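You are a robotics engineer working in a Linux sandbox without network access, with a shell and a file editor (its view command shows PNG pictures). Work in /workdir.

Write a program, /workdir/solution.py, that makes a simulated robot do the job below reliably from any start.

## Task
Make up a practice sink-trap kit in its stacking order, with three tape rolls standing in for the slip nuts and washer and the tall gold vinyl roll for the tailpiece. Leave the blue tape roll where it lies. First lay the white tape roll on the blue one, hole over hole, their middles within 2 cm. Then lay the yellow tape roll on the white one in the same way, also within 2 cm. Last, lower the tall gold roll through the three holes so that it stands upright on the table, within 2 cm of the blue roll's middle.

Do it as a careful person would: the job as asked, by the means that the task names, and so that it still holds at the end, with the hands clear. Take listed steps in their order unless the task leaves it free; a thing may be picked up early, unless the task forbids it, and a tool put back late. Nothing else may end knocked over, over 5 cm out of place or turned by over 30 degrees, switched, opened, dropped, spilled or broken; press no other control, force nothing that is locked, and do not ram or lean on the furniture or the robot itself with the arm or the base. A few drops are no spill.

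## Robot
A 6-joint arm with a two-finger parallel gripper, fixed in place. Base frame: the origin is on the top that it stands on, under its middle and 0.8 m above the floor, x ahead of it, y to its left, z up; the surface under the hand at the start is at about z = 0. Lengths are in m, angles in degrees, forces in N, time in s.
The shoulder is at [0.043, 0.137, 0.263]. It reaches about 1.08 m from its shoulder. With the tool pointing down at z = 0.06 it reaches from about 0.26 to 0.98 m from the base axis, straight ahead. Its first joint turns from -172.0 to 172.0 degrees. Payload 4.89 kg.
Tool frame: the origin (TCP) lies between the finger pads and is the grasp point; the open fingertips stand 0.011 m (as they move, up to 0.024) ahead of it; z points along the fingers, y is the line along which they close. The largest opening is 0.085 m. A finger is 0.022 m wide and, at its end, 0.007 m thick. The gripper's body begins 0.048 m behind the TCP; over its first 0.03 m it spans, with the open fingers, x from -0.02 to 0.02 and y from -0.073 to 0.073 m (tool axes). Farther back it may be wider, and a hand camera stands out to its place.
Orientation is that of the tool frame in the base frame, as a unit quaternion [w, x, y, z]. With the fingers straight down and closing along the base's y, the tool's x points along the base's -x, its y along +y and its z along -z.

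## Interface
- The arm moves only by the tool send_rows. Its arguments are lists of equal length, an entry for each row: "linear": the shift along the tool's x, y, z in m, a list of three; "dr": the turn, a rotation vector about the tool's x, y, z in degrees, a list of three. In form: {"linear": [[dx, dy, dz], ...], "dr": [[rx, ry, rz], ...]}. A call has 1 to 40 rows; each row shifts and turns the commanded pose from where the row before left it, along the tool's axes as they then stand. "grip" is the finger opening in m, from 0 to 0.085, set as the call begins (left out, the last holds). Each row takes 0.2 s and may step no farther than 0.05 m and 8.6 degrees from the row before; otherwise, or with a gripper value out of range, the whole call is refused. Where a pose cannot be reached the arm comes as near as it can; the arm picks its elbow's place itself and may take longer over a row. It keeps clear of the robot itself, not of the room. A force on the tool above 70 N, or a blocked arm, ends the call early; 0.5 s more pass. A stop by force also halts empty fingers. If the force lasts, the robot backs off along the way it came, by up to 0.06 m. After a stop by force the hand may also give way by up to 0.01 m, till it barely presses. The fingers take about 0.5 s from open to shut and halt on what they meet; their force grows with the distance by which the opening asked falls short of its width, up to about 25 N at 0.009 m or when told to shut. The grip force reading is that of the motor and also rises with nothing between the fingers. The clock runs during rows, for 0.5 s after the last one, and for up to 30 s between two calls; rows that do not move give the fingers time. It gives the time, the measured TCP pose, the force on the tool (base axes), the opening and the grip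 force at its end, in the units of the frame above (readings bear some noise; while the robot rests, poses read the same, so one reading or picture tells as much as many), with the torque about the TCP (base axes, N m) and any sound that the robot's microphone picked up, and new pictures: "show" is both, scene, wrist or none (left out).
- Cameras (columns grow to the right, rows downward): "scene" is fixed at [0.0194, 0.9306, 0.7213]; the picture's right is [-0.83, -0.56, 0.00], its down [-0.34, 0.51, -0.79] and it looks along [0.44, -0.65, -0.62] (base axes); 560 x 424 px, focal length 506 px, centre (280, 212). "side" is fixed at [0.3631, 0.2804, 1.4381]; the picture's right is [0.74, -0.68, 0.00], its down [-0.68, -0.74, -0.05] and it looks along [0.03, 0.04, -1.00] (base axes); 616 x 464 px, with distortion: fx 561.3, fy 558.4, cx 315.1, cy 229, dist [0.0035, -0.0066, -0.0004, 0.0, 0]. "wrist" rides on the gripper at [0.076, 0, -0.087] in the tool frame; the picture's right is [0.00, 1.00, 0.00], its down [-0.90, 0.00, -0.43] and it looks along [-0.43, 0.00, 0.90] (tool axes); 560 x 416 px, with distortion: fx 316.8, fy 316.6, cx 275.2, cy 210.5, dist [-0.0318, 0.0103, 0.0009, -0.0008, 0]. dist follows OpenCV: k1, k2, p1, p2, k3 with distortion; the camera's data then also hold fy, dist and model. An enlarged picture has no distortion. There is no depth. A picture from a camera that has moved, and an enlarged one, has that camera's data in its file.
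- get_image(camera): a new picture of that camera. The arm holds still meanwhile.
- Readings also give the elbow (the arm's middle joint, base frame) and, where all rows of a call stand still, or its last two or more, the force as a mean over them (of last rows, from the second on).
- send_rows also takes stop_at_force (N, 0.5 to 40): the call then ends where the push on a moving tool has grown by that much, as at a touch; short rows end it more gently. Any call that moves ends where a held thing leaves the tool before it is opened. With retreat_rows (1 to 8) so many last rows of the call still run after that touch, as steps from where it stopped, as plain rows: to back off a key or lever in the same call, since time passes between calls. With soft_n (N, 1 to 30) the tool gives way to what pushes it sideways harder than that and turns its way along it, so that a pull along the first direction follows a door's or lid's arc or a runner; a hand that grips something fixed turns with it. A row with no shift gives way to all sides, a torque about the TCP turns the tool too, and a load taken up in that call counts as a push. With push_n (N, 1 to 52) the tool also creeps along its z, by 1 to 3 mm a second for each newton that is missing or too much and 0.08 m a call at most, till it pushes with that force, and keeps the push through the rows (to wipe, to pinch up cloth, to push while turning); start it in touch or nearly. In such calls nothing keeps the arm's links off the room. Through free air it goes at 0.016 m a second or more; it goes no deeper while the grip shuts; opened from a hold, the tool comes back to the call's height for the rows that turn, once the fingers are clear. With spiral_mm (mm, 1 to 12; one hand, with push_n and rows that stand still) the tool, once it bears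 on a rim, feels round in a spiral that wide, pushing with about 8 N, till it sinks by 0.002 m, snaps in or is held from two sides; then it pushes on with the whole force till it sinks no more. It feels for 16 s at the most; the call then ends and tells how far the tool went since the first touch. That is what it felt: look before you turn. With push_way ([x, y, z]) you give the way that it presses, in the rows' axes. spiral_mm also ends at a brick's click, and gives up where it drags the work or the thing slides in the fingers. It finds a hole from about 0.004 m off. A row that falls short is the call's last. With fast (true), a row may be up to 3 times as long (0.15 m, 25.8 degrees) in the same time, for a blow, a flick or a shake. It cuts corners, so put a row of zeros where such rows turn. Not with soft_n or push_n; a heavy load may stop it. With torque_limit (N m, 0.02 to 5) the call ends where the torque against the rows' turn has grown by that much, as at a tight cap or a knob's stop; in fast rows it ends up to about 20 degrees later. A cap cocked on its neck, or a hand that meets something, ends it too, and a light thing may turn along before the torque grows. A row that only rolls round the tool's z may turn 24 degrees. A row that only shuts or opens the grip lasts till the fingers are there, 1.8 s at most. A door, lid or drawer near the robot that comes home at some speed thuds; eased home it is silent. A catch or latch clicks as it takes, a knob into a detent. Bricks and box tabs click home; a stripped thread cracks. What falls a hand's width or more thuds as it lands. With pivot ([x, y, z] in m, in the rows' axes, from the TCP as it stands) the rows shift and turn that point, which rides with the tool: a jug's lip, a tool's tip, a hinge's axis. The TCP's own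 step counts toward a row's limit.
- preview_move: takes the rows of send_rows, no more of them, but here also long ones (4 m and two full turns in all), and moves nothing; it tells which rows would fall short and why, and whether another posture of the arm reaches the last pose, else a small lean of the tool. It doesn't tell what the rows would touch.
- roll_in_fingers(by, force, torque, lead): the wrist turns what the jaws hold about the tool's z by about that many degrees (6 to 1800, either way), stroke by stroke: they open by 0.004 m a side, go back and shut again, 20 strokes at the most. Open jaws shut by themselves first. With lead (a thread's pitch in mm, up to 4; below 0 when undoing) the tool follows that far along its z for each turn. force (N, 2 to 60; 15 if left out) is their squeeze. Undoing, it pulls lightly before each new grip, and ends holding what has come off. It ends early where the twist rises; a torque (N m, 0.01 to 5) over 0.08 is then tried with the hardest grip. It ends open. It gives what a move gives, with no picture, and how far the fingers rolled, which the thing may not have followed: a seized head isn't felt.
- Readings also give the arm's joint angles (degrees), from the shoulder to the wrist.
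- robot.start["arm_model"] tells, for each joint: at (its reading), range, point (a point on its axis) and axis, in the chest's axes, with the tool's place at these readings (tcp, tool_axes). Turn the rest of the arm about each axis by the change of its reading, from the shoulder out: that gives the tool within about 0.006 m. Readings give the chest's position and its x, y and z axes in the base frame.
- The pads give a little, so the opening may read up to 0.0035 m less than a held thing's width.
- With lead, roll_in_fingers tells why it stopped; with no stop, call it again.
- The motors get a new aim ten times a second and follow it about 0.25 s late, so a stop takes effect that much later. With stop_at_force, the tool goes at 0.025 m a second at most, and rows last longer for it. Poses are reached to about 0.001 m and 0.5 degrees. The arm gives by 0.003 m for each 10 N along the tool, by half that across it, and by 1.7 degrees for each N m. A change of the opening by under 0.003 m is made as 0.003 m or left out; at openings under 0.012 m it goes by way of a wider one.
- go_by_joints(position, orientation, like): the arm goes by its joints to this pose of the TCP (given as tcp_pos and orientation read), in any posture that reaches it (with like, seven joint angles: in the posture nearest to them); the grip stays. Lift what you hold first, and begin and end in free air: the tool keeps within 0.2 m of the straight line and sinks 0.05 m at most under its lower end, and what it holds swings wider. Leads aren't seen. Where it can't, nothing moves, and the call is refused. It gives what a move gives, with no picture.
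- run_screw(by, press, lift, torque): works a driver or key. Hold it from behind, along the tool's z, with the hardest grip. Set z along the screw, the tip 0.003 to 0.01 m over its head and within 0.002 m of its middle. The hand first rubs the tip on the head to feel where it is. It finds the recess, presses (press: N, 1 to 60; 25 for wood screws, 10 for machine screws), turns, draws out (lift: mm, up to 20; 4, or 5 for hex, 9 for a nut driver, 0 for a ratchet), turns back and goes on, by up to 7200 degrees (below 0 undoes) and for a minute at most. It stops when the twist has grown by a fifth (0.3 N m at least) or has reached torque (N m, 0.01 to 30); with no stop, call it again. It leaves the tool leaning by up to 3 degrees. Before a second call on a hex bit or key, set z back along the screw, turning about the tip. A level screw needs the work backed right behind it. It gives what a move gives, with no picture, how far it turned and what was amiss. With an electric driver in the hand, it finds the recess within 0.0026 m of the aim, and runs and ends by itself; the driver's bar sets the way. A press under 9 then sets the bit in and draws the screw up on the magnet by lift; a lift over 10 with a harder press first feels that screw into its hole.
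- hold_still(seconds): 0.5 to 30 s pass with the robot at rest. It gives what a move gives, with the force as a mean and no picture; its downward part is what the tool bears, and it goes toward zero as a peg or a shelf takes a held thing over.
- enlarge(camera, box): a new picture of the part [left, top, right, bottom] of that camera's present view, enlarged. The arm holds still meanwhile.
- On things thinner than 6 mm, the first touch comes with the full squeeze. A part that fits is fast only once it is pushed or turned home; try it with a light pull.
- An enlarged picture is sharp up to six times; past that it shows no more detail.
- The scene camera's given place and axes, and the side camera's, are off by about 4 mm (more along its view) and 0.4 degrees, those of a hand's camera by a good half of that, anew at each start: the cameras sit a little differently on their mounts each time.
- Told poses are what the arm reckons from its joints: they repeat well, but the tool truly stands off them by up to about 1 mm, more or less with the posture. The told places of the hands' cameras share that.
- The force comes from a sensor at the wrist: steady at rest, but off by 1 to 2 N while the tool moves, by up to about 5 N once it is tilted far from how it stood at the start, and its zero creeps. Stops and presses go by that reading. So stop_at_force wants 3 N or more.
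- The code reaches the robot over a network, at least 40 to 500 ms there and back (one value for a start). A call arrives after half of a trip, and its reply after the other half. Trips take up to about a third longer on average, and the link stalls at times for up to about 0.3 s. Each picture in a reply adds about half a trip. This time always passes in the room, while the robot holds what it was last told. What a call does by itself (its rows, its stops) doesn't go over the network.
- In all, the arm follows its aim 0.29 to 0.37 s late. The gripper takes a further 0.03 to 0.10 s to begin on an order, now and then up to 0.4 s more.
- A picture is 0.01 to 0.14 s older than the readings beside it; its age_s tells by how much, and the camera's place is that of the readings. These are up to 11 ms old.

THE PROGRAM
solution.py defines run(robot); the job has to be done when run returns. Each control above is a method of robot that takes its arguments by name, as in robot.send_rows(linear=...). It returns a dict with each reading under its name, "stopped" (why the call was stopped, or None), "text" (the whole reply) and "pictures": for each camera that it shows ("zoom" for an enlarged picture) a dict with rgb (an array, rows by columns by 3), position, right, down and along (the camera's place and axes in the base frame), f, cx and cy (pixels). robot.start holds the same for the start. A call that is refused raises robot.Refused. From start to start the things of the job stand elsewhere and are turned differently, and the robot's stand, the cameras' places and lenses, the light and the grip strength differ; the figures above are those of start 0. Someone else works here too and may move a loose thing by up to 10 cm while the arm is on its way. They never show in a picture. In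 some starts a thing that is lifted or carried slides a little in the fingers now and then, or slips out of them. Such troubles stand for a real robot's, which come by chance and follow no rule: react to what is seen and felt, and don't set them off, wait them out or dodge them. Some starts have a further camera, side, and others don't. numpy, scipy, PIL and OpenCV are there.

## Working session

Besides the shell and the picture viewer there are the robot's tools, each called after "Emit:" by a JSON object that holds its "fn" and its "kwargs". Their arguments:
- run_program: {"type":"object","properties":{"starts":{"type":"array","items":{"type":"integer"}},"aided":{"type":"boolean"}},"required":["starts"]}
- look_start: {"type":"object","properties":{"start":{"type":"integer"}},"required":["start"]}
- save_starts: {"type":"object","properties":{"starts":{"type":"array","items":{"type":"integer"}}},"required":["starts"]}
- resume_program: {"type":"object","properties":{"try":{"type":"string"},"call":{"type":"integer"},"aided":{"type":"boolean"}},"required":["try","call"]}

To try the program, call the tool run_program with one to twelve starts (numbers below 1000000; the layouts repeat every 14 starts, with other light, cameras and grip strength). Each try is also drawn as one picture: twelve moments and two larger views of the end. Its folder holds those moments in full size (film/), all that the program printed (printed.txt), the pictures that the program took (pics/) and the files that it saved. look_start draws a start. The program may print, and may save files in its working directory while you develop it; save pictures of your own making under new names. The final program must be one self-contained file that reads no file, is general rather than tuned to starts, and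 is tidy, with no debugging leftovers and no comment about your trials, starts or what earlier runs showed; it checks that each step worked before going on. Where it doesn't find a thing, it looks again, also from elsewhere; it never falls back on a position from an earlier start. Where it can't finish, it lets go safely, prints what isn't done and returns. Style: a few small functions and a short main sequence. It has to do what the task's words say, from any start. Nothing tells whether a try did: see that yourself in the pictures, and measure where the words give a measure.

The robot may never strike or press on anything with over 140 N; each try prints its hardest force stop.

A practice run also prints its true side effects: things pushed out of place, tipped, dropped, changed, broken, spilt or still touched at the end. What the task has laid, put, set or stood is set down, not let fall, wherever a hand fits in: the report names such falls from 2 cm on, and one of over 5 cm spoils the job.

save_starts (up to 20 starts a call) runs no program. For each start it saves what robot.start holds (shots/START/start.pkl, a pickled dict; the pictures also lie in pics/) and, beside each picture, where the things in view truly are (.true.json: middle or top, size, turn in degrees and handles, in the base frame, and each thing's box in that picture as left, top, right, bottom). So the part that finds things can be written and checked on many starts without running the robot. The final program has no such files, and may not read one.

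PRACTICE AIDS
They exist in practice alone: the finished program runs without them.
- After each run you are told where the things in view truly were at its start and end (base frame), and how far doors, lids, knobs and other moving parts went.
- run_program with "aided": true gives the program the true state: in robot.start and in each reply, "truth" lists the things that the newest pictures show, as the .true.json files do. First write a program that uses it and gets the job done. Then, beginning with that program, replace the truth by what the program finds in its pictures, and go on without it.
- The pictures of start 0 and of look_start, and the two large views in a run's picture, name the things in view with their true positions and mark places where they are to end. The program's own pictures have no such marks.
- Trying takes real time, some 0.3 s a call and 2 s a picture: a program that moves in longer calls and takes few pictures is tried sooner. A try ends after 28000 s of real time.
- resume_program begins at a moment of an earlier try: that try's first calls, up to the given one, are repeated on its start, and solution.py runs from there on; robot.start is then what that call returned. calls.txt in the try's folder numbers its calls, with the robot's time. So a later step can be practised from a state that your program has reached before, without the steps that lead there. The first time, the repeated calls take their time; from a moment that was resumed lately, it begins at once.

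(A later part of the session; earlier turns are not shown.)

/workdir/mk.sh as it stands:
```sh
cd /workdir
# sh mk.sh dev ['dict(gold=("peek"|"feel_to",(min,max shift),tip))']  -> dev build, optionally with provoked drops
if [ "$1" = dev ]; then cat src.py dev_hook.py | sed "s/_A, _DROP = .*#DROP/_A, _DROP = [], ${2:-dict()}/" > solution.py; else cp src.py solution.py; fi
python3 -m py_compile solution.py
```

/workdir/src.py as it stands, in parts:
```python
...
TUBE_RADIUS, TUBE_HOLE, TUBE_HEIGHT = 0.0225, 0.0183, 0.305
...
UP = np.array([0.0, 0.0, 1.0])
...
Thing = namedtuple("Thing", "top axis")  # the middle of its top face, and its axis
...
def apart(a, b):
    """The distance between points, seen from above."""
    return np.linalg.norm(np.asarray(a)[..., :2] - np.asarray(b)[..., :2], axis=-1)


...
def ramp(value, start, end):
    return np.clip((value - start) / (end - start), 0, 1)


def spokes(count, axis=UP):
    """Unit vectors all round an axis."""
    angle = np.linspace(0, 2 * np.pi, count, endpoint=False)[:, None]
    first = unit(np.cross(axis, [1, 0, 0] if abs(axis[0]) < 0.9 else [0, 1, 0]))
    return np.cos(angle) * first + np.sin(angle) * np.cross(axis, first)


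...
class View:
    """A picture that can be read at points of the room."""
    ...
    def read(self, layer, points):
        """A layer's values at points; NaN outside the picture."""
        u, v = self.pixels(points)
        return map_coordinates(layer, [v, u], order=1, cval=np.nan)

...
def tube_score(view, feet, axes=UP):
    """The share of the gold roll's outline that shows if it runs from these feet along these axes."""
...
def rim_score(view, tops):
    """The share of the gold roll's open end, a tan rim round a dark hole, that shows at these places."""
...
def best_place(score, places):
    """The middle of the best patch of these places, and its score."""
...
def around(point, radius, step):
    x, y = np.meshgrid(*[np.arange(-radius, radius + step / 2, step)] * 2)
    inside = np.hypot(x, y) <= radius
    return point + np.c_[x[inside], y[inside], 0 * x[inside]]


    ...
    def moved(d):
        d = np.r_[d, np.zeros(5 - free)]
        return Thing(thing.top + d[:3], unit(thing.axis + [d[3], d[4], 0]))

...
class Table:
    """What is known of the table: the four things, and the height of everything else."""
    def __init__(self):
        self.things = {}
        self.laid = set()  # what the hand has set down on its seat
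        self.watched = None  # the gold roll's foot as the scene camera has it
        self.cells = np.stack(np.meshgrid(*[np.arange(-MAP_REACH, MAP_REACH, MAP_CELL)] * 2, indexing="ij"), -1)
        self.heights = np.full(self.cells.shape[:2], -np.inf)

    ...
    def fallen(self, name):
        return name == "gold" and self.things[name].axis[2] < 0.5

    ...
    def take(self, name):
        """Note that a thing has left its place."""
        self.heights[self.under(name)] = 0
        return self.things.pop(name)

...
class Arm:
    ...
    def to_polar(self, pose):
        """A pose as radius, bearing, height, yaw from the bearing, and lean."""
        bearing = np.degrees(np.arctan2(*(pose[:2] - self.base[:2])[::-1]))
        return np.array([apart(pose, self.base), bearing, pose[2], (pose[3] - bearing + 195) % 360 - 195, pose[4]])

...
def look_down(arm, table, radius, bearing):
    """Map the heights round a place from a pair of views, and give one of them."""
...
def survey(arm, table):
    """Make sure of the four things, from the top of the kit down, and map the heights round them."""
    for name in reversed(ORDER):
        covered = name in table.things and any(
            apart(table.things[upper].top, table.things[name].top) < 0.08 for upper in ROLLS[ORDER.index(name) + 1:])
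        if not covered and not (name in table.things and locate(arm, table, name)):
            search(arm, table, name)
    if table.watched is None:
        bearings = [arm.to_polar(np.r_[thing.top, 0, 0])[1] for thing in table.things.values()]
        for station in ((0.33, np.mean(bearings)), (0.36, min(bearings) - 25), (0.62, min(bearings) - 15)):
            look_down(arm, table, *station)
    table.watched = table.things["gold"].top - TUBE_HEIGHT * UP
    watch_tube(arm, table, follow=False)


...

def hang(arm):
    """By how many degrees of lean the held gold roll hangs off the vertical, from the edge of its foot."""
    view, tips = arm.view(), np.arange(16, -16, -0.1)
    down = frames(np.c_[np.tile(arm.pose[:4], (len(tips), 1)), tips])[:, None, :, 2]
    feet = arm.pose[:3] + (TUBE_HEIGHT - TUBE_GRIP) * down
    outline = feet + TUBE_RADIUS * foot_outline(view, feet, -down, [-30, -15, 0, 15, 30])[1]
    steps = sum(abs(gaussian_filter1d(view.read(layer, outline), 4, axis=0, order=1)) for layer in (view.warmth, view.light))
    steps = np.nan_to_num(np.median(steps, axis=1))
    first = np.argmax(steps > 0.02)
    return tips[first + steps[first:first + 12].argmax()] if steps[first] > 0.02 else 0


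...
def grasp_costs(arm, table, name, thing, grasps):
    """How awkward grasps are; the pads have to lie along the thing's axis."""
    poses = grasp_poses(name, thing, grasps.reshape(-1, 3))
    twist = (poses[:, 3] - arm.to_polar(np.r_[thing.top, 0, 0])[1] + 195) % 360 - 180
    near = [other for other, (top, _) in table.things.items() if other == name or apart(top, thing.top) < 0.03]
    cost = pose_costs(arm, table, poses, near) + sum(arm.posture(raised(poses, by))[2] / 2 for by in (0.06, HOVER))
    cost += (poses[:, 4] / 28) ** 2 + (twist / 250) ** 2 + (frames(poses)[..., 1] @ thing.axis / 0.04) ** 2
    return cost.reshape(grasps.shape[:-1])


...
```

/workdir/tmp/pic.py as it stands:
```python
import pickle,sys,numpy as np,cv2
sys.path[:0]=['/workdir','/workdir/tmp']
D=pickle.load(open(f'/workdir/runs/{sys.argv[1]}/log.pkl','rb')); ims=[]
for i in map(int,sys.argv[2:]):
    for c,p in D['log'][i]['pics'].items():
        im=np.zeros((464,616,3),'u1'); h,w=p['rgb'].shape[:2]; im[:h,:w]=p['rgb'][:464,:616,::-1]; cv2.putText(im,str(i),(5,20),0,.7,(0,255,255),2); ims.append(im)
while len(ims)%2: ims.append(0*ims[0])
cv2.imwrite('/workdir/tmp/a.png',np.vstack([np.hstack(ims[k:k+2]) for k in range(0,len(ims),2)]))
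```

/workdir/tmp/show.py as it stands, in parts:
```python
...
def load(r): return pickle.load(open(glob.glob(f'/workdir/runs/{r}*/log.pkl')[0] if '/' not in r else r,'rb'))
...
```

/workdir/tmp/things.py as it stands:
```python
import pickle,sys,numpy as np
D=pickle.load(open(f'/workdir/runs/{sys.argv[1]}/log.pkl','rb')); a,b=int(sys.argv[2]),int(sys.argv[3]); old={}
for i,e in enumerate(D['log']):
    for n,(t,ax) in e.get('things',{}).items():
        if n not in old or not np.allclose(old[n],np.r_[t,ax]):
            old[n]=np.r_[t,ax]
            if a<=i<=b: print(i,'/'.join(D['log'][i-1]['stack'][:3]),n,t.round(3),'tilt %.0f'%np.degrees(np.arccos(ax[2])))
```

View /workdir/tmp/a.png

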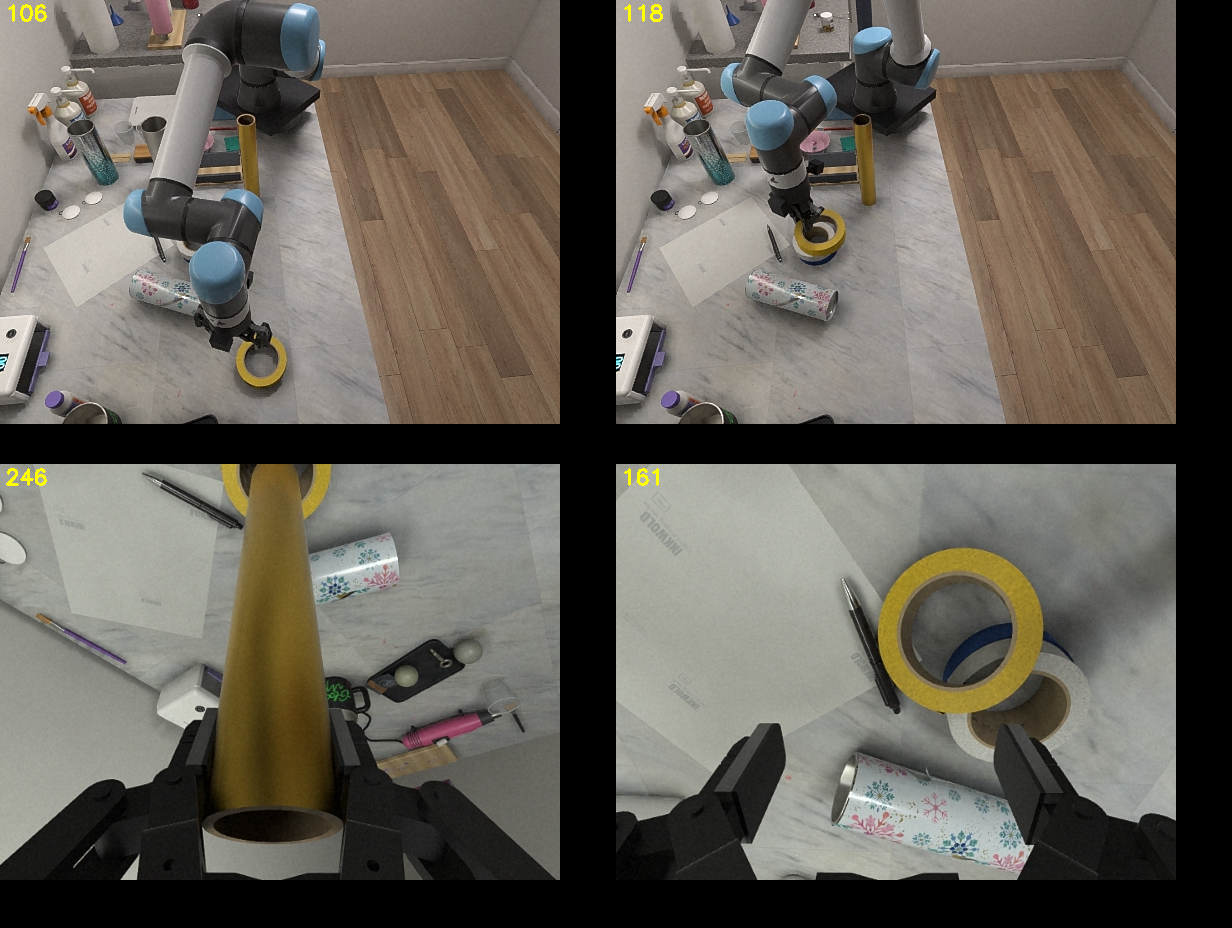

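```bash
cd /workdir && cat > tmp/t11a.py <<'E'
import pickle,sys,glob,numpy as np
S=[]
for f in sorted(glob.glob('/workdir/runs/0*/log.pkl')):
    if f.split('/')[-2]<'007': continue
    D=pickle.load(open(f,'rb')); D=D['log'] if isinstance(D,dict) else D; true=None; L=[]
    for i,e in enumerate(D):
        t=[t for t in e['out'].get('truth',[]) if t['name']=='vinyl roll' and 'centre' in t]
        if t: true=np.array(t[0]['centre'])
        if e['call']=='get_image' and e.get('pics') and 'scene' in e['pics'] and true is not None and abs(true[2]-.153)<.003 and 'watch_tube' in e['stack']:
            L.append((i,e['stack'][0],true*[1,1,0],e['pics']['scene']))
    if L: S.append((f.split('/')[-2],L))
pickle.dump(S,open('/workdir/tmp/watch.pkl','wb')); print(len(S),sum(len(l) for _,l in S))
E
python3 tmp/t11a.py
cat > tmp/t11.py <<'E'
import pickle,sys,glob,numpy as np
sys.path[:0]=['/workdir','/workdir/tmp']
from src import *
rng=np.random.default_rng(0)
def sc(v,feet):
    hole=np.nan_to_num(ramp(v.read(v.light,feet[...,None,:]+.305*UP+.011*spokes(8)),-.7,-1.2)).mean(-1)
    return tube_score(v,feet)*(.5+.5*hole)
for r,L in pickle.load(open('/workdir/tmp/watch.pkl','rb')):
    out=[]; ref=None
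    for i,st,true,p in L:
        v=View(p); new,s=best_place(lambda f:sc(v,f),around(true,.13,.005))
        if st=='survey' or ref is None: ref=new-true
        hl=np.nanmedian(v.read(v.light,new+.305*UP+.011*spokes(8)))
        out.append('%d:%.2f/%.2f d%.0f r%.1f h%.1f|'%(i,s,sc(v,true+ref),1000*apart(new,true+ref),rim_score(v,around(new+.305*UP,.006,.002)).max(),hl))
    print(r,*out[:7])
E
python3 tmp/t11.py
```

```text
25 202
007_start10 44:0.87/0.85 d0 r1.0 h-1.1| 49:0.38/0.38 d3 r0.0 h-0.0| 59:0.02/0.00 d115 r0.0 h0.1| 79:0.84/0.81 d3 r0.9 h-1.1| 84:0.10/0.06 d8 r0.6 h-1.1|
007_start11 44:0.96/0.94 d0 r0.8 h-1.6| 49:0.96/0.91 d2 r0.9 h-1.5| 59:0.98/0.92 d3 r0.9 h-1.5| 79:0.97/0.98 d0 r0.8 h-1.7| 84:0.91/0.90 d2 r1.0 h-1.5| 94:0.91/0.85 d0 r0.8 h-1.6| 108:0.97/0.94 d1 r1.0 h-1.5|
007_start12 44:0.96/0.90 d0 r1.0 h-1.2| 49:0.13/0.05 d5 r0.7 h-0.9| 59:0.65/0.52 d7 r1.0 h-1.1| 79:1.00/0.95 d2 r1.0 h-1.6| 84:0.38/0.34 d6 r0.0 h-0.5| 94:0.74/0.46 d7 r0.7 h-1.0| 99:0.73/0.47 d5 r0.9 h-1.0|
007_start13 44:1.00/1.00 d0 r0.9 h-1.9| 49:0.36/0.29 d76 r0.0 h-1.2| 60:0.97/0.93 d4 r1.0 h-1.8| 78:1.00/1.00 d1 r0.9 h-1.8| 83:0.62/0.46 d7 r0.1 h-0.6|
007_start2 44:0.45/0.45 d0 r0.4 h-1.5| 49:0.21/0.21 d0 r0.6 h-1.4| 58:0.03/0.00 d132 r0.0 h-1.4| 77:0.97/0.97 d3 r0.8 h-1.6| 82:0.35/0.07 d9 r1.0 h-1.0|
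007_start3 44:0.86/0.85 d0 r1.0 h-1.1| 49:0.85/0.83 d0 r1.0 h-1.1| 58:0.86/0.84 d0 r1.0 h-1.1| 77:0.86/0.85 d0 r1.0 h-1.1| 82:0.86/0.84 d0 r1.0 h-1.1| 92:0.86/0.84 d0 r1.0 h-1.1| 105:0.88/0.86 d0 r1.0 h-1.1|
007_start4 44:1.00/0.98 d0 r1.0 h-1.9| 49:0.89/0.88 d4 r0.9 h-1.7| 59:0.90/0.88 d4 r0.9 h-1.8| 78:0.98/0.99 d1 r0.9 h-2.0| 83:0.33/0.33 d4 r0.0 h0.1| 93:0.92/0.89 d4 r0.9 h-1.8| 107:0.91/0.88 d4 r1.0 h-1.7|
007_start5 44:1.00/1.00 d0 r0.9 h-1.6| 49:0.37/0.31 d6 r0.2 h-0.5| 59:0.99/0.95 d1 r1.0 h-1.4| 79:1.00/1.00 d2 r1.0 h-1.5| 84:1.00/1.00 d2 r1.0 h-1.7|
007_start6 44:0.96/0.94 d0 r0.9 h-1.3| 49:0.95/0.92 d1 r0.8 h-1.3| 58:0.97/0.93 d0 r0.9 h-1.3| 77:0.97/0.94 d0 r0.9 h-1.3| 82:0.95/0.92 d0 r0.9 h-1.3| 92:0.97/0.94 d0 r0.9 h-1.3| 105:0.97/0.94 d0 r0.9 h-1.3|
007_start7 44:1.00/0.92 d0 r1.0 h-2.1| 49:1.00/0.89 d3 r1.0 h-1.8| 59:1.00/0.90 d0 r1.0 h-2.0| 78:1.00/0.92 d0 r1.0 h-1.8| 83:0.28/0.18 d3 r1.0 h-1.7| 93:0.94/0.82 d2 r1.0 h-1.8| 106:1.00/0.92 d0 r1.0 h-2.0|
007_start8 44:1.00/1.00 d0 r1.0 h-1.8| 49:1.00/1.00 d2 r1.0 h-1.9| 58:1.00/1.00 d3 r1.0 h-1.7| 77:1.00/0.83 d6 r0.4 h-1.6| 82:0.54/0.50 d6 r1.0 h-1.5| 92:1.00/1.00 d1 r1.0 h-1.9| 105:1.00/1.00 d0 r1.0 h-1.8|
007_start9 44:0.75/0.74 d0 r0.4 h-1.0| 49:0.16/0.15 d4 r0.0 h-0.7| 58:0.79/0.72 d8 r0.8 h-1.0| 77:0.89/0.80 d8 r0.9 h-1.2| 82:0.21/0.17 d4 r0.0 h-0.3| 92:0.64/0.64 d8 r0.8 h-0.8| 105:0.86/0.79 d3 r0.4 h-1.1|
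008_start10 40:0.78/0.76 d0 r0.5 h-1.2| 44:0.42/0.42 d2 r0.0 h-0.1| 83:0.80/0.80 d0 r0.5 h-1.2| 89:0.77/0.75 d7 r0.7 h-1.0| 99:0.57/0.58 d1 r0.9 h-1.1| 103:0.69/0.60 d10 r0.4 h-1.0| 117:0.03/0.04 d33 r0.0 h0.1|
008_start13 40:1.00/1.00 d0 r0.9 h-1.8| 44:0.16/0.04 d123 r0.0 h-0.7| 74:1.00/0.99 d0 r0.9 h-1.8| 78:0.07/0.04 d8 r0.2 h-0.4| 88:0.97/0.92 d4 r1.0 h-1.9| 103:0.25/0.21 d9 r0.0 h-0.2| 113:0.97/0.94 d4 r1.0 h-1.9|
008_start2 40:0.75/0.75 d0 r0.2 h-1.6| 44:0.06/0.01 d18 r0.1 h-0.3| 52:0.40/0.31 d62 r0.0 h-1.3| 66:0.42/0.31 d6 r0.8 h-1.2| 74:0.08/0.00 d118 r0.1 h-1.4|
008_start5 40:1.00/0.99 d0 r1.0 h-1.5| 44:0.44/0.31 d4 r0.4 h-0.9| 81:1.00/0.99 d0 r1.0 h-1.5| 85:0.21/0.00 d5 r0.0 h-1.0| 122:1.00/0.99 d0 r1.0 h-1.5| 126:0.99/0.95 d3 r1.0 h-1.4| 134:1.00/0.97 d3 r1.0 h-1.5|
008_start7 40:1.00/0.92 d0 r1.0 h-2.0| 46:1.00/0.88 d4 r1.0 h-1.7|
008_start8 40:1.00/1.00 d0 r1.0 h-1.8| 44:1.00/1.00 d2 r1.0 h-1.9| 54:1.00/1.00 d1 r1.0 h-1.8| 68:0.13/0.09 d22 r0.0 h-0.4| 77:1.00/1.00 d3 r1.0 h-1.7|
009_start10 44:0.73/0.75 d0 r0.9 h-0.9| 50:0.42/0.42 d4 r0.0 h-0.1| 58:0.34/0.34 d0 r0.0 h-0.5| 74:0.05/0.02 d125 r0.0 h0.1| 82:0.66/0.67 d2 r1.0 h-0.9| 139:0.70/0.68 d2 r0.9 h-0.9|
009_start5 44:0.99/0.97 d0 r1.0 h-1.4| 48:0.52/0.51 d0 r0.7 h-1.4| 58:1.00/0.99 d2 r1.0 h-1.5| 72:1.00/1.00 d1 r0.9 h-2.0| 82:0.99/0.96 d0 r1.0 h-1.4|
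009_start7 44:1.00/0.91 d0 r1.0 h-1.9| 50:1.00/0.92 d0 r1.0 h-1.8| 60:1.00/0.92 d3 r1.0 h-1.9| 74:0.10/0.07 d18 r0.1 h0.2| 84:1.00/0.91 d0 r1.0 h-1.8| 299:1.00/1.00 d7 r1.0 h-1.7|
010_start14 41:1.00/0.94 d0 r1.0 h-2.0| 45:0.98/0.94 d0 r0.9 h-2.0| 53:1.00/0.95 d2 r0.9 h-2.1| 82:1.00/0.92 d0 r1.0 h-1.9| 86:0.27/0.20 d47 r0.0 h-1.2| 94:1.00/0.95 d2 r0.9 h-2.1| 106:0.88/0.54 d53 r0.1 h-1.2|
010_start15 44:0.97/0.97 d0 r0.9 h-1.4| 50:0.26/0.25 d112 r0.0 h-0.7| 58:0.98/0.98 d0 r0.9 h-1.4| 90:1.00/0.99 d0 r0.9 h-1.6| 97:0.83/0.80 d3 r0.9 h-1.5| 105:0.07/0.05 d18 r0.0 h-1.0| 117:0.38/0.38 d3 r0.0 h0.0|
010_start17 41:0.90/0.88 d0 r1.0 h-1.2| 47:0.89/0.87 d3 r0.9 h-1.2| 57:0.91/0.89 d0 r1.0 h-1.2| 87:0.91/0.89 d0 r1.0 h-1.2| 94:0.90/0.88 d3 r0.9 h-1.2| 102:0.91/0.89 d0 r1.0 h-1.2| 114:0.90/0.87 d3 r0.9 h-1.2|
010_start18 44:0.99/0.98 d0 r0.9 h-1.6| 50:0.98/0.97 d0 r0.8 h-1.5| 60:0.98/0.97 d0 r0.9 h-1.6| 85:1.00/0.98 d0 r0.9 h-1.6| 92:0.99/0.97 d0 r0.9 h-1.6| 102:1.00/1.00 d0 r0.9 h-1.7| 118:0.50/0.46 d7 r0.0 h-0.4|
```

```bash
cd /workdir && python3 - <<'E'
s=open('src.py').read()
def rep(a,b):
    global s
    assert s.count(a)==1,(s.count(a),a); s=s.replace(a,b)
rep('''        self.watched = None  # the gold roll's foot as the scene camera has it
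''','''        self.mapped = False
        self.skew = np.zeros(3)  # by how much the scene camera misplaces the gold roll
''')
a=s.index("    if table.watched is None:"); b=s.index("def hang(arm)")
s=s[:a]+'''    if not table.mapped:
        bearings = [arm.to_polar(np.r_[thing.top, 0, 0])[1] for thing in table.things.values()]
        for station in ((0.33, np.mean(bearings)), (0.36, min(bearings) - 25), (0.62, min(bearings) - 15)):
            look_down(arm, table, *station)
        table.mapped = True
    watch_tube(arm, table)


def watch_tube(arm, table):
    """Follow the standing gold roll with the scene camera; tell whether it has been moved."""
    def match(tops):
        return np.minimum(rim_score(view, tops), tube_score(view, tops - TUBE_HEIGHT * UP))

    if table.fallen("gold"):
        return False
    view, top = arm.view("scene"), table.things["gold"].top
    seen, score = best_place(match, around(top + table.skew, 0.14, 0.003))
    if score < 0.5:
        return False
    if apart(seen, top + table.skew) < (0.02 if table.skew.any() else 0.04):
        table.skew = seen - top
        return False
    table.take("gold")
    table.things["gold"] = Thing(seen - table.skew, UP)
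    return True


'''+s[b:]
rep('''    return cost.reshape(grasps.shape[:-1])''','''    if name == "gold":  # at other leans the hand camera loses sight of its foot
        cost += 4 * ramp(abs(poses[:, 4] + 6), 16, 24)
    return cost.reshape(grasps.shape[:-1])''')
open('src.py','w').write(s)
E
cat > tmp/t11.py <<'E'
import pickle,sys,glob,time,numpy as np
sys.path[:0]=['/workdir','/workdir/tmp']
from src import *
rng=np.random.default_rng(0)
class A:
    def view(s,c): return s.v
arm=A(); n=fa=det=0; errs=[]; t0=time.time(); sk=[]
for r,L in pickle.load(open('/workdir/tmp/watch.pkl','rb')):
    T=Table()
    for i,st,true,p in L:
        arm.v=View(p); top=true+.305*UP; T.things['gold']=Thing(top,UP); n+=1
        if watch_tube(arm,T): fa+=1; print('false',r,i,T.things['gold'].top-top)
        a=rng.uniform(0,6.3); T.things['gold']=Thing(top+rng.uniform(.04,.1)*np.array([np.cos(a),np.sin(a),0]),UP); k=T.skew.copy()
        if watch_tube(arm,T): det+=1; errs.append(apart(T.things['gold'].top,top))
        T.skew=k
    sk.append(np.linalg.norm(T.skew))
print(n,fa,det,np.percentile(errs,[50,90,100]),(time.time()-t0)/n/2,np.round(sk,3))
E
python3 tmp/t11.py; python3 tmp/sim.py "range(0,2)" move
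```

```text
202 0 157 [0.00124925 0.0022496  0.00363387] 0.08047451005123629 [0.003 0.001 0.015 0.005 0.011 0.006 0.002 0.004 0.013 0.01  0.034 0.018
 0.003 0.003 0.    0.002 0.009 0.034 0.003 0.004 0.015 0.012 0.013 0.023
 0.006]
0/0 w-24 y-24 g-4 glides 20 carry 1.39 gap 53 clut 28 3s
1/0 w-24 y36 g0 glides 20 carry 1.38 gap 53 clut 33 2s
2/0 w0 y12 g0 glides 20 carry 1.48 gap 53 clut 67 3s
3/0 w8 y0 g-4 glides 24 carry 1.46 gap 53 clut 31 4s
4/0 w0 y0 g0 glides 28 carry 2.23 gap 51 clut 37 6s
5/0 w0 y-40 g0 glides 24 carry 1.42 gap 46 clut 31 4s
6/0 w0 y0 g0 glides 24 carry 1.50 gap 53 clut 82 5s
7/0 w28 y44 g0 glides 30 carry 2.82 gap 32 clut 14 8s
8/0 w-16 y-24 g0 glides 22 carry 1.47 gap 40 clut 62 3s
9/0 w0 y0 g-4 glides 24 carry 1.33 gap 53 clut 15 5s
10/0 w-24 y44 g0 glides 26 carry 1.39 gap 53 clut 81 5s
11/0 w16 y16 g0 glides 28 carry 1.59 gap 44 clut 35 4s
12/0 w12 y-4 g-12 glides 26 carry 1.80 gap 52 clut 26 5s
13/0 w-20 y-16 g0 glides 28 carry 1.55 gap 53 clut 14 7s
0/1 w-4 y4 g4 glides 22 carry 1.58 gap 52 clut 17 4s
1/1 w-24 y36 g0 glides 20 carry 1.43 gap 53 clut 33 2s
2/1 w0 y12 g0 glides 20 carry 1.51 gap 53 clut 67 3s
3/1 w8 y0 g-4 glides 24 carry 1.51 gap 53 clut 31 4s
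4/1 w0 y0 g0 glides 28 carry 2.18 gap 51 clut 37 6s
5/1 w0 y40 g0 glides 24 carry 1.50 gap 46 clut 18 4s
6/1 w0 y0 g0 glides 24 carry 1.51 gap 49 clut 47 5s
7/1 w28 y44 g0 glides 30 carry 2.78 gap 31 clut 14 8s
8/1 w-16 y-24 g0 glides 22 carry 1.57 gap 49 clut 62 3s
9/1 w0 y0 g-4 glides 26 carry 1.42 gap 53 clut 23 6s
10/1 w-24 y24 g0 glides 28 carry 1.38 gap 53 clut 95 6s
11/1 w16 y16 g0 glides 28 carry 1.60 gap 44 clut 35 4s
12/1 w-8 y-4 g-12 glides 26 carry 2.04 gap 52 clut 26 5s
13/1 w-20 y-16 g-12 glides 28 carry 2.19 gap 52 clut 10 7s
```

```bash
cd /workdir && sed -i 's/(0.02 if table.skew.any() else 0.04)/(0.02 if table.skew.any() else 0.05)/' src.py && sh mk.sh dev
```

```text
(no output)
```

Emit:
{"fn": "run_program", "kwargs": {"starts": [20,21,22,23,24,25,26,27], "aided": true}}

```text
start 20: the program ran to its end; ended at 209 s after 130 calls; force stops 0; side effects: none; picture: runs/011_start20/film.png
truly, at the start (base frame, m): masking tape middle [0.074, 0.652, 0.013], turned 5.0 degrees; masking tape middle [0.143, 0.431, 0.013], turned -90.0 degrees; masking tape middle [0.092, 0.911, 0.013], turned 176.0 degrees; vinyl roll middle [0.296, 0.473, 0.153], turned -9.0 degrees; craft table top [0.33, 0.7, 0.0], turned -90.0 degrees; tumbler cradle middle [0.245, 0.28, 0.021], turned -90.0 degrees; blank tumbler middle [0.395, 0.275, 0.103], turned -90.0 degrees; weeding pen middle [0.41, 0.535, 0.007], turned 21.0 degrees; weeding pen button middle [0.384, 0.597, 0.006], slid to -0.0 (shut 0.0, open 0.005); snowflake tumbler middle [0.338, 0.713, 0.037], turned -112.0 degrees; vinyl overhang middle [0.242, 0.751, 0.036], its own corners [[0.238, 0.752, 0.0], [0.238, 0.752, 0.0], [0.247, 0.749, 0.0], [0.247, 0.749, 0.0]],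 39% lying open; long vinyl strip middle [0.303, 0.699, 0.012], its own corners [[0.344, 0.67, 0.027], [0.25, 0.735, 0.002], [0.254, 0.739, 0.001], [0.345, 0.671, 0.021]], 100% lying open
truly, at the end (base frame, m): masking tape middle [0.145, 0.432, 0.038], turned 58.0 degrees; masking tape middle [0.143, 0.431, 0.013], turned -90.0 degrees; masking tape middle [0.144, 0.432, 0.063], turned 105.0 degrees; vinyl roll middle [0.142, 0.431, 0.153], turned 27.0 degrees; craft table top [0.33, 0.7, 0.0], turned -90.0 degrees
truly, parts that move: weeding pen button slides from 0 (shut) to 5 (open) mm: -0 at the start, -0 to -0 on the way, -0 at the end; alcohol spray trigger turns from 0 (shut) to 20 (open) degrees: -0 at the start, -0 to -0 on the way, -0 at the end; epoxy resin pump slides from 0 (shut) to 16 (open) mm: -0 at the start, -0 to -0 on the way, -0 at the end
Trouble: the gold roll slipped out of the fingers
Done: the kit is made up.

start 21: the program ran to its end; ended at 213 s after 114 calls; force stops 0; side effects: none; picture: runs/011_start21/film.png
truly, at the start (base frame, m): masking tape middle [0.475, 0.535, 0.013], turned 123.0 degrees; masking tape middle [0.508, 0.224, 0.013], turned -135.0 degrees; masking tape middle [0.731, 0.563, 0.013], turned -104.0 degrees; vinyl roll middle [0.574, 0.317, 0.153], turned 172.0 degrees
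truly, at the end (base frame, m): masking tape middle [0.509, 0.224, 0.038], turned 135.0 degrees; masking tape middle [0.508, 0.224, 0.013], turned -135.0 degrees; masking tape middle [0.506, 0.227, 0.063], turned -63.0 degrees; vinyl roll middle [0.51, 0.224, 0.153], turned 151.0 degrees; craft table top [0.728, 0.262, 0.0], turned -135.0 degrees
truly, parts that move: weeding pen button slides from 0 (shut) to 5 (open) mm: -0 at the start, -0 to -0 on the way, -0 at the end; heat gun switch turns from -12 (shut) to 12 (open) degrees: -12 at the start, -12 to -12 on the way, -12 at the end
Done: the kit is made up.

start 22: the program ran to its end; ended at 177 s after 108 calls; force stops 0; side effects: none; picture: runs/011_start22/film.png
truly, at the start (base frame, m): masking tape middle [0.579, 0.057, 0.013], turned 121.0 degrees; masking tape middle [0.346, 0.03, 0.013], turned -180.0 degrees; masking tape middle [0.976, -0.075, 0.013], turned 120.0 degrees; vinyl roll middle [0.463, -0.135, 0.153], turned -74.0 degrees; craft table top [0.7, -0.33, 0.0], turned -180.0 degrees; weeding pen middle [0.535, -0.409, 0.007], turned -69.0 degrees; weeding pen button middle [0.597, -0.384, 0.006], slid to -0.0 (shut 0.0, open 0.005); snowflake tumbler middle [0.713, -0.338, 0.037], turned 159.0 degrees; blank tumbler middle [0.275, -0.395, 0.103], turned -180.0 degrees; vinyl sheet middle [0.535, -0.543, 0.0], its own corners [[0.546, -0.363, 0.0], [0.36, -0.496, 0.0], [0.523, -0.723, 0.0], [0.709, -0.589, 0.0]], 100% lying open; vinyl overhang middle [0.751, -0.242, 0.036], its own corners [[0.752, -0.237, 0.0], [0.752, -0.237, 0.0], [0.749, -0.246, 0.0], [0.749, -0.246, 0.0]], 39% lying open; tumbler cradle middle [0.28, -0.245, 0.021], turned -180.0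 degrees; key ring blank middle [0.358, -0.626, 0.002], turned -150.0 degrees
truly, at the end (base frame, m): masking tape middle [0.344, 0.032, 0.038], turned 63.0 degrees; masking tape middle [0.346, 0.03, 0.013], turned -180.0 degrees; masking tape middle [0.345, 0.032, 0.063], turned 11.0 degrees; vinyl roll middle [0.343, 0.03, 0.153], turned -42.0 degrees; craft table top [0.7, -0.33, 0.0], turned -180.0 degrees
truly, parts that move: weeding pen button slides from 0 (shut) to 5 (open) mm: -0 at the start, -0 to -0 on the way, -0 at the end
Done: the kit is made up.

start 23: the program ran to its end; ended at 268 s after 167 calls; force stops 0; side effects: none; picture: runs/011_start23/film.png
truly, at the start (base frame, m): masking tape middle [0.438, 0.474, 0.013], turned -179.0 degrees; masking tape middle [0.41, 0.232, 0.013], turned -135.0 degrees; masking tape middle [0.665, 0.642, 0.013], turned -17.0 degrees; vinyl roll middle [0.607, 0.206, 0.153], turned 122.0 degrees; craft table top [0.728, 0.262, 0.0], turned -135.0 degrees
truly, at the end (base frame, m): masking tape middle [0.409, 0.233, 0.038], turned 171.0 degrees; masking tape middle [0.41, 0.232, 0.013], turned -135.0 degrees; masking tape middle [0.407, 0.233, 0.063], turned -27.0 degrees; vinyl roll middle [0.41, 0.235, 0.153], turned 130.0 degrees; craft table top [0.728, 0.262, 0.0], turned -135.0 degrees
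truly, parts that move: alcohol spray trigger turns from 0 (shut) to 20 (open) degrees: -0 at the start, -0 to -0 on the way, -0 at the end; weeding pen button slides from 0 (shut) to 5 (open) mm: -0 at the start, -0 to -0 on the way, -0 at the end
Trouble: the gold roll did not come to its seat
Done: the kit is made up.

start 24: the program ran to its end; ended at 178 s after 112 calls; force stops 0; side effects: none; picture: runs/011_start24/film.png
truly, at the start (base frame, m): masking tape middle [0.471, 0.506, 0.013], turned 157.0 degrees; masking tape middle [0.384, 0.258, 0.013], turned -135.0 degrees; masking tape middle [0.754, 0.681, 0.013], turned 109.0 degrees; vinyl roll middle [0.528, 0.314, 0.153], turned -99.0 degrees; craft table top [0.728, 0.262, 0.0], turned -135.0 degrees; tumbler cradle middle [0.371, 0.025, 0.021], turned -135.0 degrees; blank tumbler middle [0.474, -0.085, 0.103], turned -135.0 degrees; weeding pen middle [0.668, 0.089, 0.007], turned -24.0 degrees; weeding pen button middle [0.693, 0.151, 0.006], slid to -0.0 (shut 0.0, open 0.005); snowflake tumbler middle [0.743, 0.266, 0.037], turned -156.0 degrees; vinyl overhang middle [0.702, 0.36, 0.036], its own corners [[0.7, 0.364, 0.0], [0.7, 0.364, 0.0], [0.704, 0.355, 0.0], [0.704, 0.355, 0.0]], 39% lying open; long vinyl strip middle [0.709, 0.28, 0.012], its own corners [[0.717, 0.231, 0.027], [0.697, 0.343, 0.002], [0.702, 0.343, 0.001], [0.719, 0.231, 0.021]], 100% lying open
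truly, at the end (base frame, m): masking tape middle [0.383, 0.26, 0.038], turned 145.0 degrees; masking tape middle [0.384, 0.258, 0.013], turned -135.0 degrees; masking tape middle [0.381, 0.259, 0.063], turned 113.0 degrees; vinyl roll middle [0.382, 0.259, 0.153], turned -93.0 degrees; craft table top [0.728, 0.262, 0.0], turned -135.0 degrees
truly, parts that move: weeding pen button slides from 0 (shut) to 5 (open) mm: -0 at the start, -0 to -0 on the way, -0 at the end; heat gun switch turns from -12 (shut) to 12 (open) degrees: -12 at the start, -12 to -12 on the way, -12 at the end
Done: the kit is made up.

start 25: the program ran to its end; ended at 219 s after 115 calls; force stops 0; side effects: none; picture: runs/011_start25/film.png
truly, at the start (base frame, m): masking tape middle [0.044, 0.656, 0.013], turned 52.0 degrees; masking tape middle [0.187, 0.509, 0.013], turned -90.0 degrees; masking tape middle [0.166, 0.881, 0.013], turned 125.0 degrees; vinyl roll middle [0.282, 0.4, 0.153], turned 13.0 degrees; vinyl overhang middle [0.242, 0.751, 0.036], its own corners [[0.238, 0.752, 0.0], [0.238, 0.752, 0.0], [0.247, 0.749, 0.0], [0.247, 0.749, 0.0]], 39% lying open
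truly, at the end (base frame, m): masking tape middle [0.182, 0.51, 0.038], turned 80.0 degrees; masking tape middle [0.188, 0.509, 0.013], turned -90.0 degrees; masking tape middle [0.181, 0.509, 0.063], turned 162.0 degrees; vinyl roll middle [0.181, 0.509, 0.153], turned 26.0 degrees; craft table top [0.33, 0.7, 0.0], turned -90.0 degrees
truly, parts that move: alcohol spray trigger turns from 0 (shut) to 20 (open) degrees: -0 at the start, -0 to -0 on the way, -0 at the end; epoxy resin pump slides from 0 (shut) to 16 (open) mm: -0 at the start, -0 to -0 on the way, -0 at the end; weeding pen button slides from 0 (shut) to 5 (open) mm: -0 at the start, -0 to -0 on the way, -0 at the end
Done: the kit is made up.

start 26: the program ran to its end; ended at 178 s after 110 calls; force stops 0; side effects: none; picture: runs/011_start26/film.png
truly, at the start (base frame, m): masking tape middle [0.36, 0.47, 0.013], turned 7.0 degrees; masking tape middle [0.275, 0.241, 0.013], turned -135.0 degrees; masking tape middle [0.667, 0.596, 0.013], turned 55.0 degrees; vinyl roll middle [0.485, 0.219, 0.153], turned -17.0 degrees; craft table top [0.693, 0.297, 0.0], turned -135.0 degrees; weeding pen middle [0.632, 0.124, 0.007], turned -24.0 degrees; weeding pen button middle [0.658, 0.186, 0.006], slid to -0.0 (shut 0.0, open 0.005); snowflake tumbler middle [0.708, 0.301, 0.037], turned -156.0 degrees; blank tumbler middle [0.438, -0.049, 0.103], turned -135.0 degrees; vinyl sheet middle [0.726, 0.03, 0.0], its own corners [[0.607, 0.165, 0.0], [0.57, -0.061, 0.0], [0.846, -0.106, 0.0], [0.882, 0.12, 0.0]], 100% lying open; vinyl overhang middle [0.667, 0.395, 0.036], its own corners [[0.664, 0.399, 0.0], [0.664, 0.399, 0.0], [0.668, 0.391, 0.0], [0.668, 0.391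, 0.0]], 39% lying open; tumbler cradle middle [0.336, 0.06, 0.021], turned -135.0 degrees; cured tumbler middle [0.576, -0.194, 0.103], turned -135.0 degrees
truly, at the end (base frame, m): masking tape middle [0.275, 0.243, 0.038], turned -21.0 degrees; masking tape middle [0.275, 0.241, 0.013], turned -135.0 degrees; masking tape middle [0.275, 0.243, 0.063], turned 20.0 degrees; vinyl roll middle [0.273, 0.245, 0.153], turned -102.0 degrees; craft table top [0.693, 0.297, 0.0], turned -135.0 degrees
truly, parts that move: weeding pen button slides from 0 (shut) to 5 (open) mm: -0 at the start, -0 to -0 on the way, -0 at the end; alcohol spray trigger turns from 0 (shut) to 20 (open) degrees: -0 at the start, -0 to -0 on the way, -0 at the end
Done: the kit is made up.

start 27: the program ran to its end; ended at 230 s after 109 calls; force stops 0; side effects: none; picture: runs/011_start27/film.png
truly, at the start (base frame, m): masking tape middle [0.098, 0.687, 0.013], turned 9.0 degrees; masking tape middle [0.124, 0.422, 0.013], turned -90.0 degrees; masking tape middle [0.152, 0.886, 0.013], turned 67.0 degrees; vinyl roll middle [0.264, 0.554, 0.153], turned -63.0 degrees; craft table top [0.33, 0.7, 0.0], turned -90.0 degrees
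truly, at the end (base frame, m): masking tape middle [0.122, 0.421, 0.038], turned 15.0 degrees; masking tape middle [0.124, 0.422, 0.013], turned -90.0 degrees; masking tape middle [0.12, 0.421, 0.063], turned 100.0 degrees; vinyl roll middle [0.119, 0.423, 0.153], turned -46.0 degrees; craft table top [0.33, 0.7, 0.0], turned -90.0 degrees
truly, parts that move: alcohol spray trigger turns from 0 (shut) to 20 (open) degrees: -0 at the start, -0 to -0 on the way, -0 at the end; weeding pen button slides from 0 (shut) to 5 (open) mm: -0 at the start, -0 to -0 on the way, -0 at the end
Done: the kit is made up.
```

```bash
cd /workdir && python3 tmp/show.py 011_start23 88 170 | cut -c1-230 | grep -v "look_down\|release"; python3 tmp/things.py 011_start23 88 300; python3 tmp/show.py 011_start20 88 110 | cut -c1-250 | grep -v "look_down\|release"; cat tmp/moves.py; python3 tmp/moves.py 011_start2{0,1,2,3,4,5,6,7}
```

```text
89 134s assemble/pick/travel/glide 0.465 0.179 0.280 y  18 l -0 g0.0853 F [0.1, 0.5, 0.2]  
90 136s assemble/pick/travel/glide 0.556 0.188 0.403 y   7 l -0 g0.0853 F [0.5, 0.3, 0.0]  
91 138s assemble/pick/travel/glide 0.606 0.208 0.395 y   6 l  0 g0.0853 F [-0.3, -0.3, 0.1]  
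93 140s assemble/pick/glide 0.605 0.208 0.336 y   6 l -0 g0.0713 F [0.1, 0.1, 1.0]  
94 144s assemble/pick/feel_to 0.607 0.208 0.285 y   6 l -0 g0.0713 F [0.4, -0.5, 0.2]  
95 145s assemble/pick/grip 0.607 0.208 0.285 y   6 l -0 g0.0425 F [-0.2, -0.4, 0.6]   ('v', 0.607, 0.208, 0.153, 0)
96 148s assemble/pick/glide 0.606 0.208 0.395 y   6 l -0 g0.0418 F [0.3, -0.6, -1.5]   ('v', 0.606, 0.208, 0.233, 0)
98 152s assemble/peek/travel/glide 0.407 0.235 0.394 y  18 l  0 g0.0418 F [0.2, 0.6, -0.6]   ('v', 0.408, 0.233, 0.233, 1)
101 154s assemble/set_down/travel/glide 0.406 0.234 0.395 y  18 l -0 g0.0418 F [0.0, -0.2, -0.8]   ('v', 0.406, 0.234, 0.234, 0)
103 161s assemble/set_down/feel_to 0.407 0.234 0.314 y  18 l  0 g0.0418 F [-0.2, -0.4, 1.3] stopped in row 30: the force on the tool changed by as much as was asked; the commanded pose now lies on the row's line, as far along as t
104 164s assemble/set_down/glide 0.406 0.234 0.395 y  18 l -0 g0.0418 F [0.1, -0.4, -1.3]  
106 165s assemble/peek/travel/glide 0.406 0.235 0.395 y  18 l  0 g0.0418 F [0.2, -0.1, -1.6]  
109 167s assemble/set_down/travel/glide 0.407 0.234 0.395 y  18 l  0 g0.0418 F [0.2, -0.2, -0.9]  
111 174s assemble/set_down/feel_to 0.407 0.235 0.314 y  18 l  0 g0.0418 F [0.3, -0.3, 1.2] stopped in row 30: the force on the tool changed by as much as was asked; the commanded pose now lies on the row's line, as far along as th
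112 176s assemble/set_down/glide 0.406 0.234 0.395 y  18 l -0 g0.0418 F [-0.4, -0.5, -1.4]  
114 178s assemble/peek/travel/glide 0.406 0.234 0.395 y  18 l -0 g0.0418 F [0.8, -0.8, -1.1]  
117 180s assemble/set_down/travel/glide 0.406 0.234 0.395 y  18 l  0 g0.0418 F [0.3, 0.4, -0.9]  
119 186s assemble/set_down/feel_to 0.407 0.235 0.314 y  18 l -0 g0.0418 F [0.2, 0.3, 1.5] stopped in row 30: the force on the tool changed by as much as was asked; the commanded pose now lies on the row's line, as far along as the
120 189s assemble/set_down/glide 0.406 0.235 0.395 y  18 l  0 g0.0418 F [0.0, 0.0, -0.9]  
122 190s assemble/peek/travel/glide 0.406 0.234 0.395 y  18 l -0 g0.0418 F [0.4, 0.0, -1.3]  
125 192s assemble/set_down/travel/glide 0.406 0.235 0.395 y  18 l -0 g0.0418 F [0.4, -0.2, -1.1]  
127 199s assemble/set_down/feel_to 0.407 0.234 0.314 y  18 l  0 g0.0418 F [0.2, 0.6, 1.6] stopped in row 30: the force on the tool changed by as much as was asked; the commanded pose now lies on the row's line, as far along as the
128 201s assemble/set_down/glide 0.406 0.234 0.395 y  18 l -0 g0.0418 F [0.3, 0.0, -1.1]  
130 206s put_aside/set_down/travel/glide 0.430 0.469 0.394 y  36 l  0 g0.0418 F [0.1, -0.3, -0.8]   ('v', 0.43, 0.469, 0.233, 0)
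132 213s put_aside/set_down/feel_to 0.429 0.470 0.314 y  36 l -0 g0.0418 F [-0.2, 0.2, 1.4] stopped in row 29: the force on the tool changed by as much as was asked; the commanded pose now lies on the row's line, as far along as t
136 220s grip 0.429 0.470 0.424 y  36 l -0 g0.0853 F [-0.1, 0.0, 0.4]  
149 234s assemble/pick/travel/glide 0.426 0.471 0.395 y  36 l  0 g0.0853 F [0.3, -0.2, 0.5]  
151 236s assemble/pick/glide 0.425 0.471 0.335 y  36 l -0 g0.0713 F [0.0, -0.2, 0.8]  
152 239s assemble/pick/feel_to 0.425 0.471 0.285 y  36 l -0 g0.0713 F [0.6, 0.7, 0.4]  
153 241s assemble/pick/grip 0.425 0.471 0.285 y  36 l -0 g0.0418 F [0.0, 0.0, 0.7]   ('v', 0.426, 0.472, 0.153, 0)
154 243s assemble/pick/glide 0.424 0.471 0.395 y  36 l  0 g0.0418 F [-0.4, 0.5, -1.8]   ('v', 0.426, 0.471, 0.262, 0)
156 248s assemble/peek/travel/glide 0.408 0.235 0.395 y  18 l -0 g0.0418 F [-0.3, 0.3, -0.6]   ('v', 0.409, 0.235, 0.262, 0)
159 250s assemble/set_down/travel/glide 0.407 0.234 0.395 y  18 l -0 g0.0418 F [0.8, 0.4, -0.8]  
161 258s assemble/set_down/feel_to 0.407 0.234 0.290 y  18 l  0 g0.0418 F [0.0, 0.2, -0.4]   ('v', 0.409, 0.235, 0.157, 0)
162 260s assemble/set_down/feel_to 0.407 0.235 0.286 y  18 l  0 g0.0418 F [0.3, -0.1, 1.5] stopped in row 8: the force on the tool changed by as much as was asked; the commanded pose now lies on the row's line, as far along as the
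167 268s rise/glide 0.406 0.234 0.446 y  18 l  0 g0.0853 F [0.0, 0.2, -0.4]  
88 assemble/view yellow [0.405 0.235 0.075] tilt 0
93 assemble/pick/view gold [0.606 0.208 0.305] tilt 0
100 assemble/peek/view yellow [0.405 0.235 0.075] tilt 0
108 assemble/peek/view yellow [0.405 0.235 0.075] tilt 0
116 assemble/peek/view yellow [0.405 0.235 0.075] tilt 0
124 assemble/peek/view yellow [0.405 0.234 0.075] tilt 0
133 put_aside/set_down/feel_to gold [0.43  0.47  0.305] tilt 0
142 survey/locate/look_down gold [0.425 0.47  0.305] tilt 0
147 survey/locate/look_down yellow [0.405 0.234 0.075] tilt 0
151 assemble/pick/view gold [0.425 0.471 0.305] tilt 0
158 assemble/peek/view yellow [0.405 0.234 0.075] tilt 0
163 assemble/set_down/feel_to gold [0.406 0.234 0.305] tilt 0
167 assemble/view gold [0.408 0.237 0.305] tilt 0
90 143s assemble/pick/travel/glide 0.171 0.447 0.340 y  46 l  0 g0.0853 F [0.4, 0.4, -0.7]  
91 146s assemble/pick/travel/glide 0.253 0.441 0.398 y  43 l -0 g0.0853 F [0.2, 0.7, -0.4]  
92 148s assemble/pick/travel/glide 0.298 0.471 0.395 y  48 l  0 g0.0853 F [0.0, 0.3, 0.0]  
94 150s assemble/pick/glide 0.296 0.471 0.335 y  48 l -0 g0.0713 F [0.9, 0.6, 0.1]  
95 153s assemble/pick/feel_to 0.296 0.471 0.285 y  48 l -0 g0.0713 F [0.7, 0.6, 0.3]  
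96 155s assemble/pick/grip 0.296 0.471 0.286 y  48 l  0 g0.0440 F [0.6, 0.3, 0.3]  
97 158s assemble/pick/glide 0.296 0.471 0.395 y  48 l  0 g0.0000 F [0.6, 0.2, -0.5] stopped in row 10: the held thing left the tool; the commanded pose is now the measured one  ('v', 0.296, 0.471, 0.154, 0)
98 160s grip 0.296 0.471 0.395 y  48 l  0 g0.0853 F [1.0, 0.1, -0.6]  
import pickle,sys,glob,numpy as np
from scipy.spatial.transform import Rotation
# in-hand offset of the held thing over time, and moves of loose things
for r in sys.argv[1:]:
    D=pickle.load(open(f'/workdir/runs/{r}/log.pkl','rb')); print('==',r)
    first={}
    last=None
    for i,e in enumerate(D['log']):
        o=e['out']
        if 'tcp_pos' not in o or 'truth' not in o: continue
        R=Rotation.from_quat(np.roll(o['orientation'],-1)).as_matrix()
        st='/'.join(s for s in e['stack'] if s not in('send','<listcomp>'))
        if .012<o['finger_gap']<.047 and o['grip_force']>10:
            c=[t for t in o['truth'] if t['name'] in('masking tape','vinyl roll')]
            if not c: continue
            t=min(c,key=lambda t:np.linalg.norm(np.array(t['centre'])-o['tcp_pos'])) if o['finger_gap']<.03 else ([t for t in c if t['name']=='vinyl roll']+c)[0]
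            rel=R.T@(np.array(t['centre'])-o['tcp_pos'])
            if last is None or np.linalg.norm(rel-last[0])>.003 or abs(t['tilt']-last[1])>2:
                print(i,st,t['name'][0],np.round(rel,3),t['tilt'],'gap',o['finger_gap'],o['grip_force'],o['stopped'] or '')
                last=(rel,t['tilt'])
        else: last=None
== 011_start20
53 assemble/pick/grip m [-0.    -0.047  0.013] 0 gap 0.0183 31.1 
73 assemble/pick/grip m [ 0.    -0.045  0.013] 0 gap 0.0168 31.2 
77 assemble/peek/travel/glide m [-0.    -0.046  0.018] 0 gap 0.0164 30.9 
96 assemble/pick/grip v [-0.001  0.     0.133] 0 gap 0.044 30.8 
116 assemble/pick/grip v [-0.     0.001  0.132] 1 gap 0.0448 30.7 
== 011_start21
53 assemble/pick/grip m [-0.    -0.046  0.015] 0 gap 0.0196 28.1 
77 assemble/pick/grip m [ 0.006 -0.044  0.014] 0 gap 0.0203 27.4 
100 assemble/pick/grip v [-0.    -0.     0.132] 0 gap 0.0424 28.0 
== 011_start22
51 assemble/pick/grip m [-0.001 -0.046  0.016] 0 gap 0.0199 33.5 
52 assemble/pick/glide m [-0.001 -0.046  0.016] 4 gap 0.0197 33.0 
73 assemble/pick/grip m [-0.002 -0.046  0.016] 0 gap 0.0187 32.4 
94 assemble/pick/grip v [-0.001  0.001  0.133] 0 gap 0.0444 32.5 
== 011_start23
53 assemble/pick/grip m [0.    0.046 0.014] 0 gap 0.0191 43.8 
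75 assemble/pick/grip m [-0.     0.045  0.013] 0 gap 0.0166 43.6 
78 assemble/peek/travel/glide m [-0.     0.046  0.019] 0 gap 0.0166 43.3 
95 assemble/pick/grip v [-0.    -0.     0.132] 0 gap 0.0425 44.2 
96 assemble/pick/glide v [-0.    -0.     0.162] 0 gap 0.0418 41.5 
153 assemble/pick/grip v [-0.002  0.     0.132] 0 gap 0.0418 43.3 
== 011_start24
53 assemble/pick/grip m [-0.003 -0.046  0.016] 1 gap 0.02 35.7 
77 assemble/pick/grip m [0.006 0.046 0.015] 1 gap 0.0208 35.9 
98 assemble/pick/grip v [-0.001 -0.     0.132] 0 gap 0.0428 35.4 
== 011_start25
51 assemble/pick/grip m [ 0.001 -0.046  0.016] 1 gap 0.0197 35.0 
56 assemble/peek/travel/glide m [ 0.001 -0.046  0.016] 8 gap 0.0187 34.9 
76 assemble/pick/grip m [ 0.001 -0.046  0.016] 0 gap 0.0201 34.9 
77 assemble/pick/glide m [ 0.001 -0.046  0.02 ] 2 gap 0.0204 34.8 
101 assemble/pick/grip v [-0.001  0.     0.132] 0 gap 0.0439 34.4 
== 011_start26
51 assemble/pick/grip m [-0.001 -0.045  0.014] 0 gap 0.0192 41.8 
73 assemble/pick/grip m [-0.    -0.045  0.014] 0 gap 0.0172 41.6 
96 assemble/pick/grip v [-0.028 -0.     0.127] 0 gap 0.042 40.8 
== 011_start27
50 assemble/pick/grip m [-0.002 -0.045  0.016] 1 gap 0.0192 38.2 
72 assemble/pick/grip m [ 0.002 -0.045  0.016] 0 gap 0.018 37.9 
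95 assemble/pick/grip v [-0.012  0.     0.132] 0 gap 0.0415 37.1 
```

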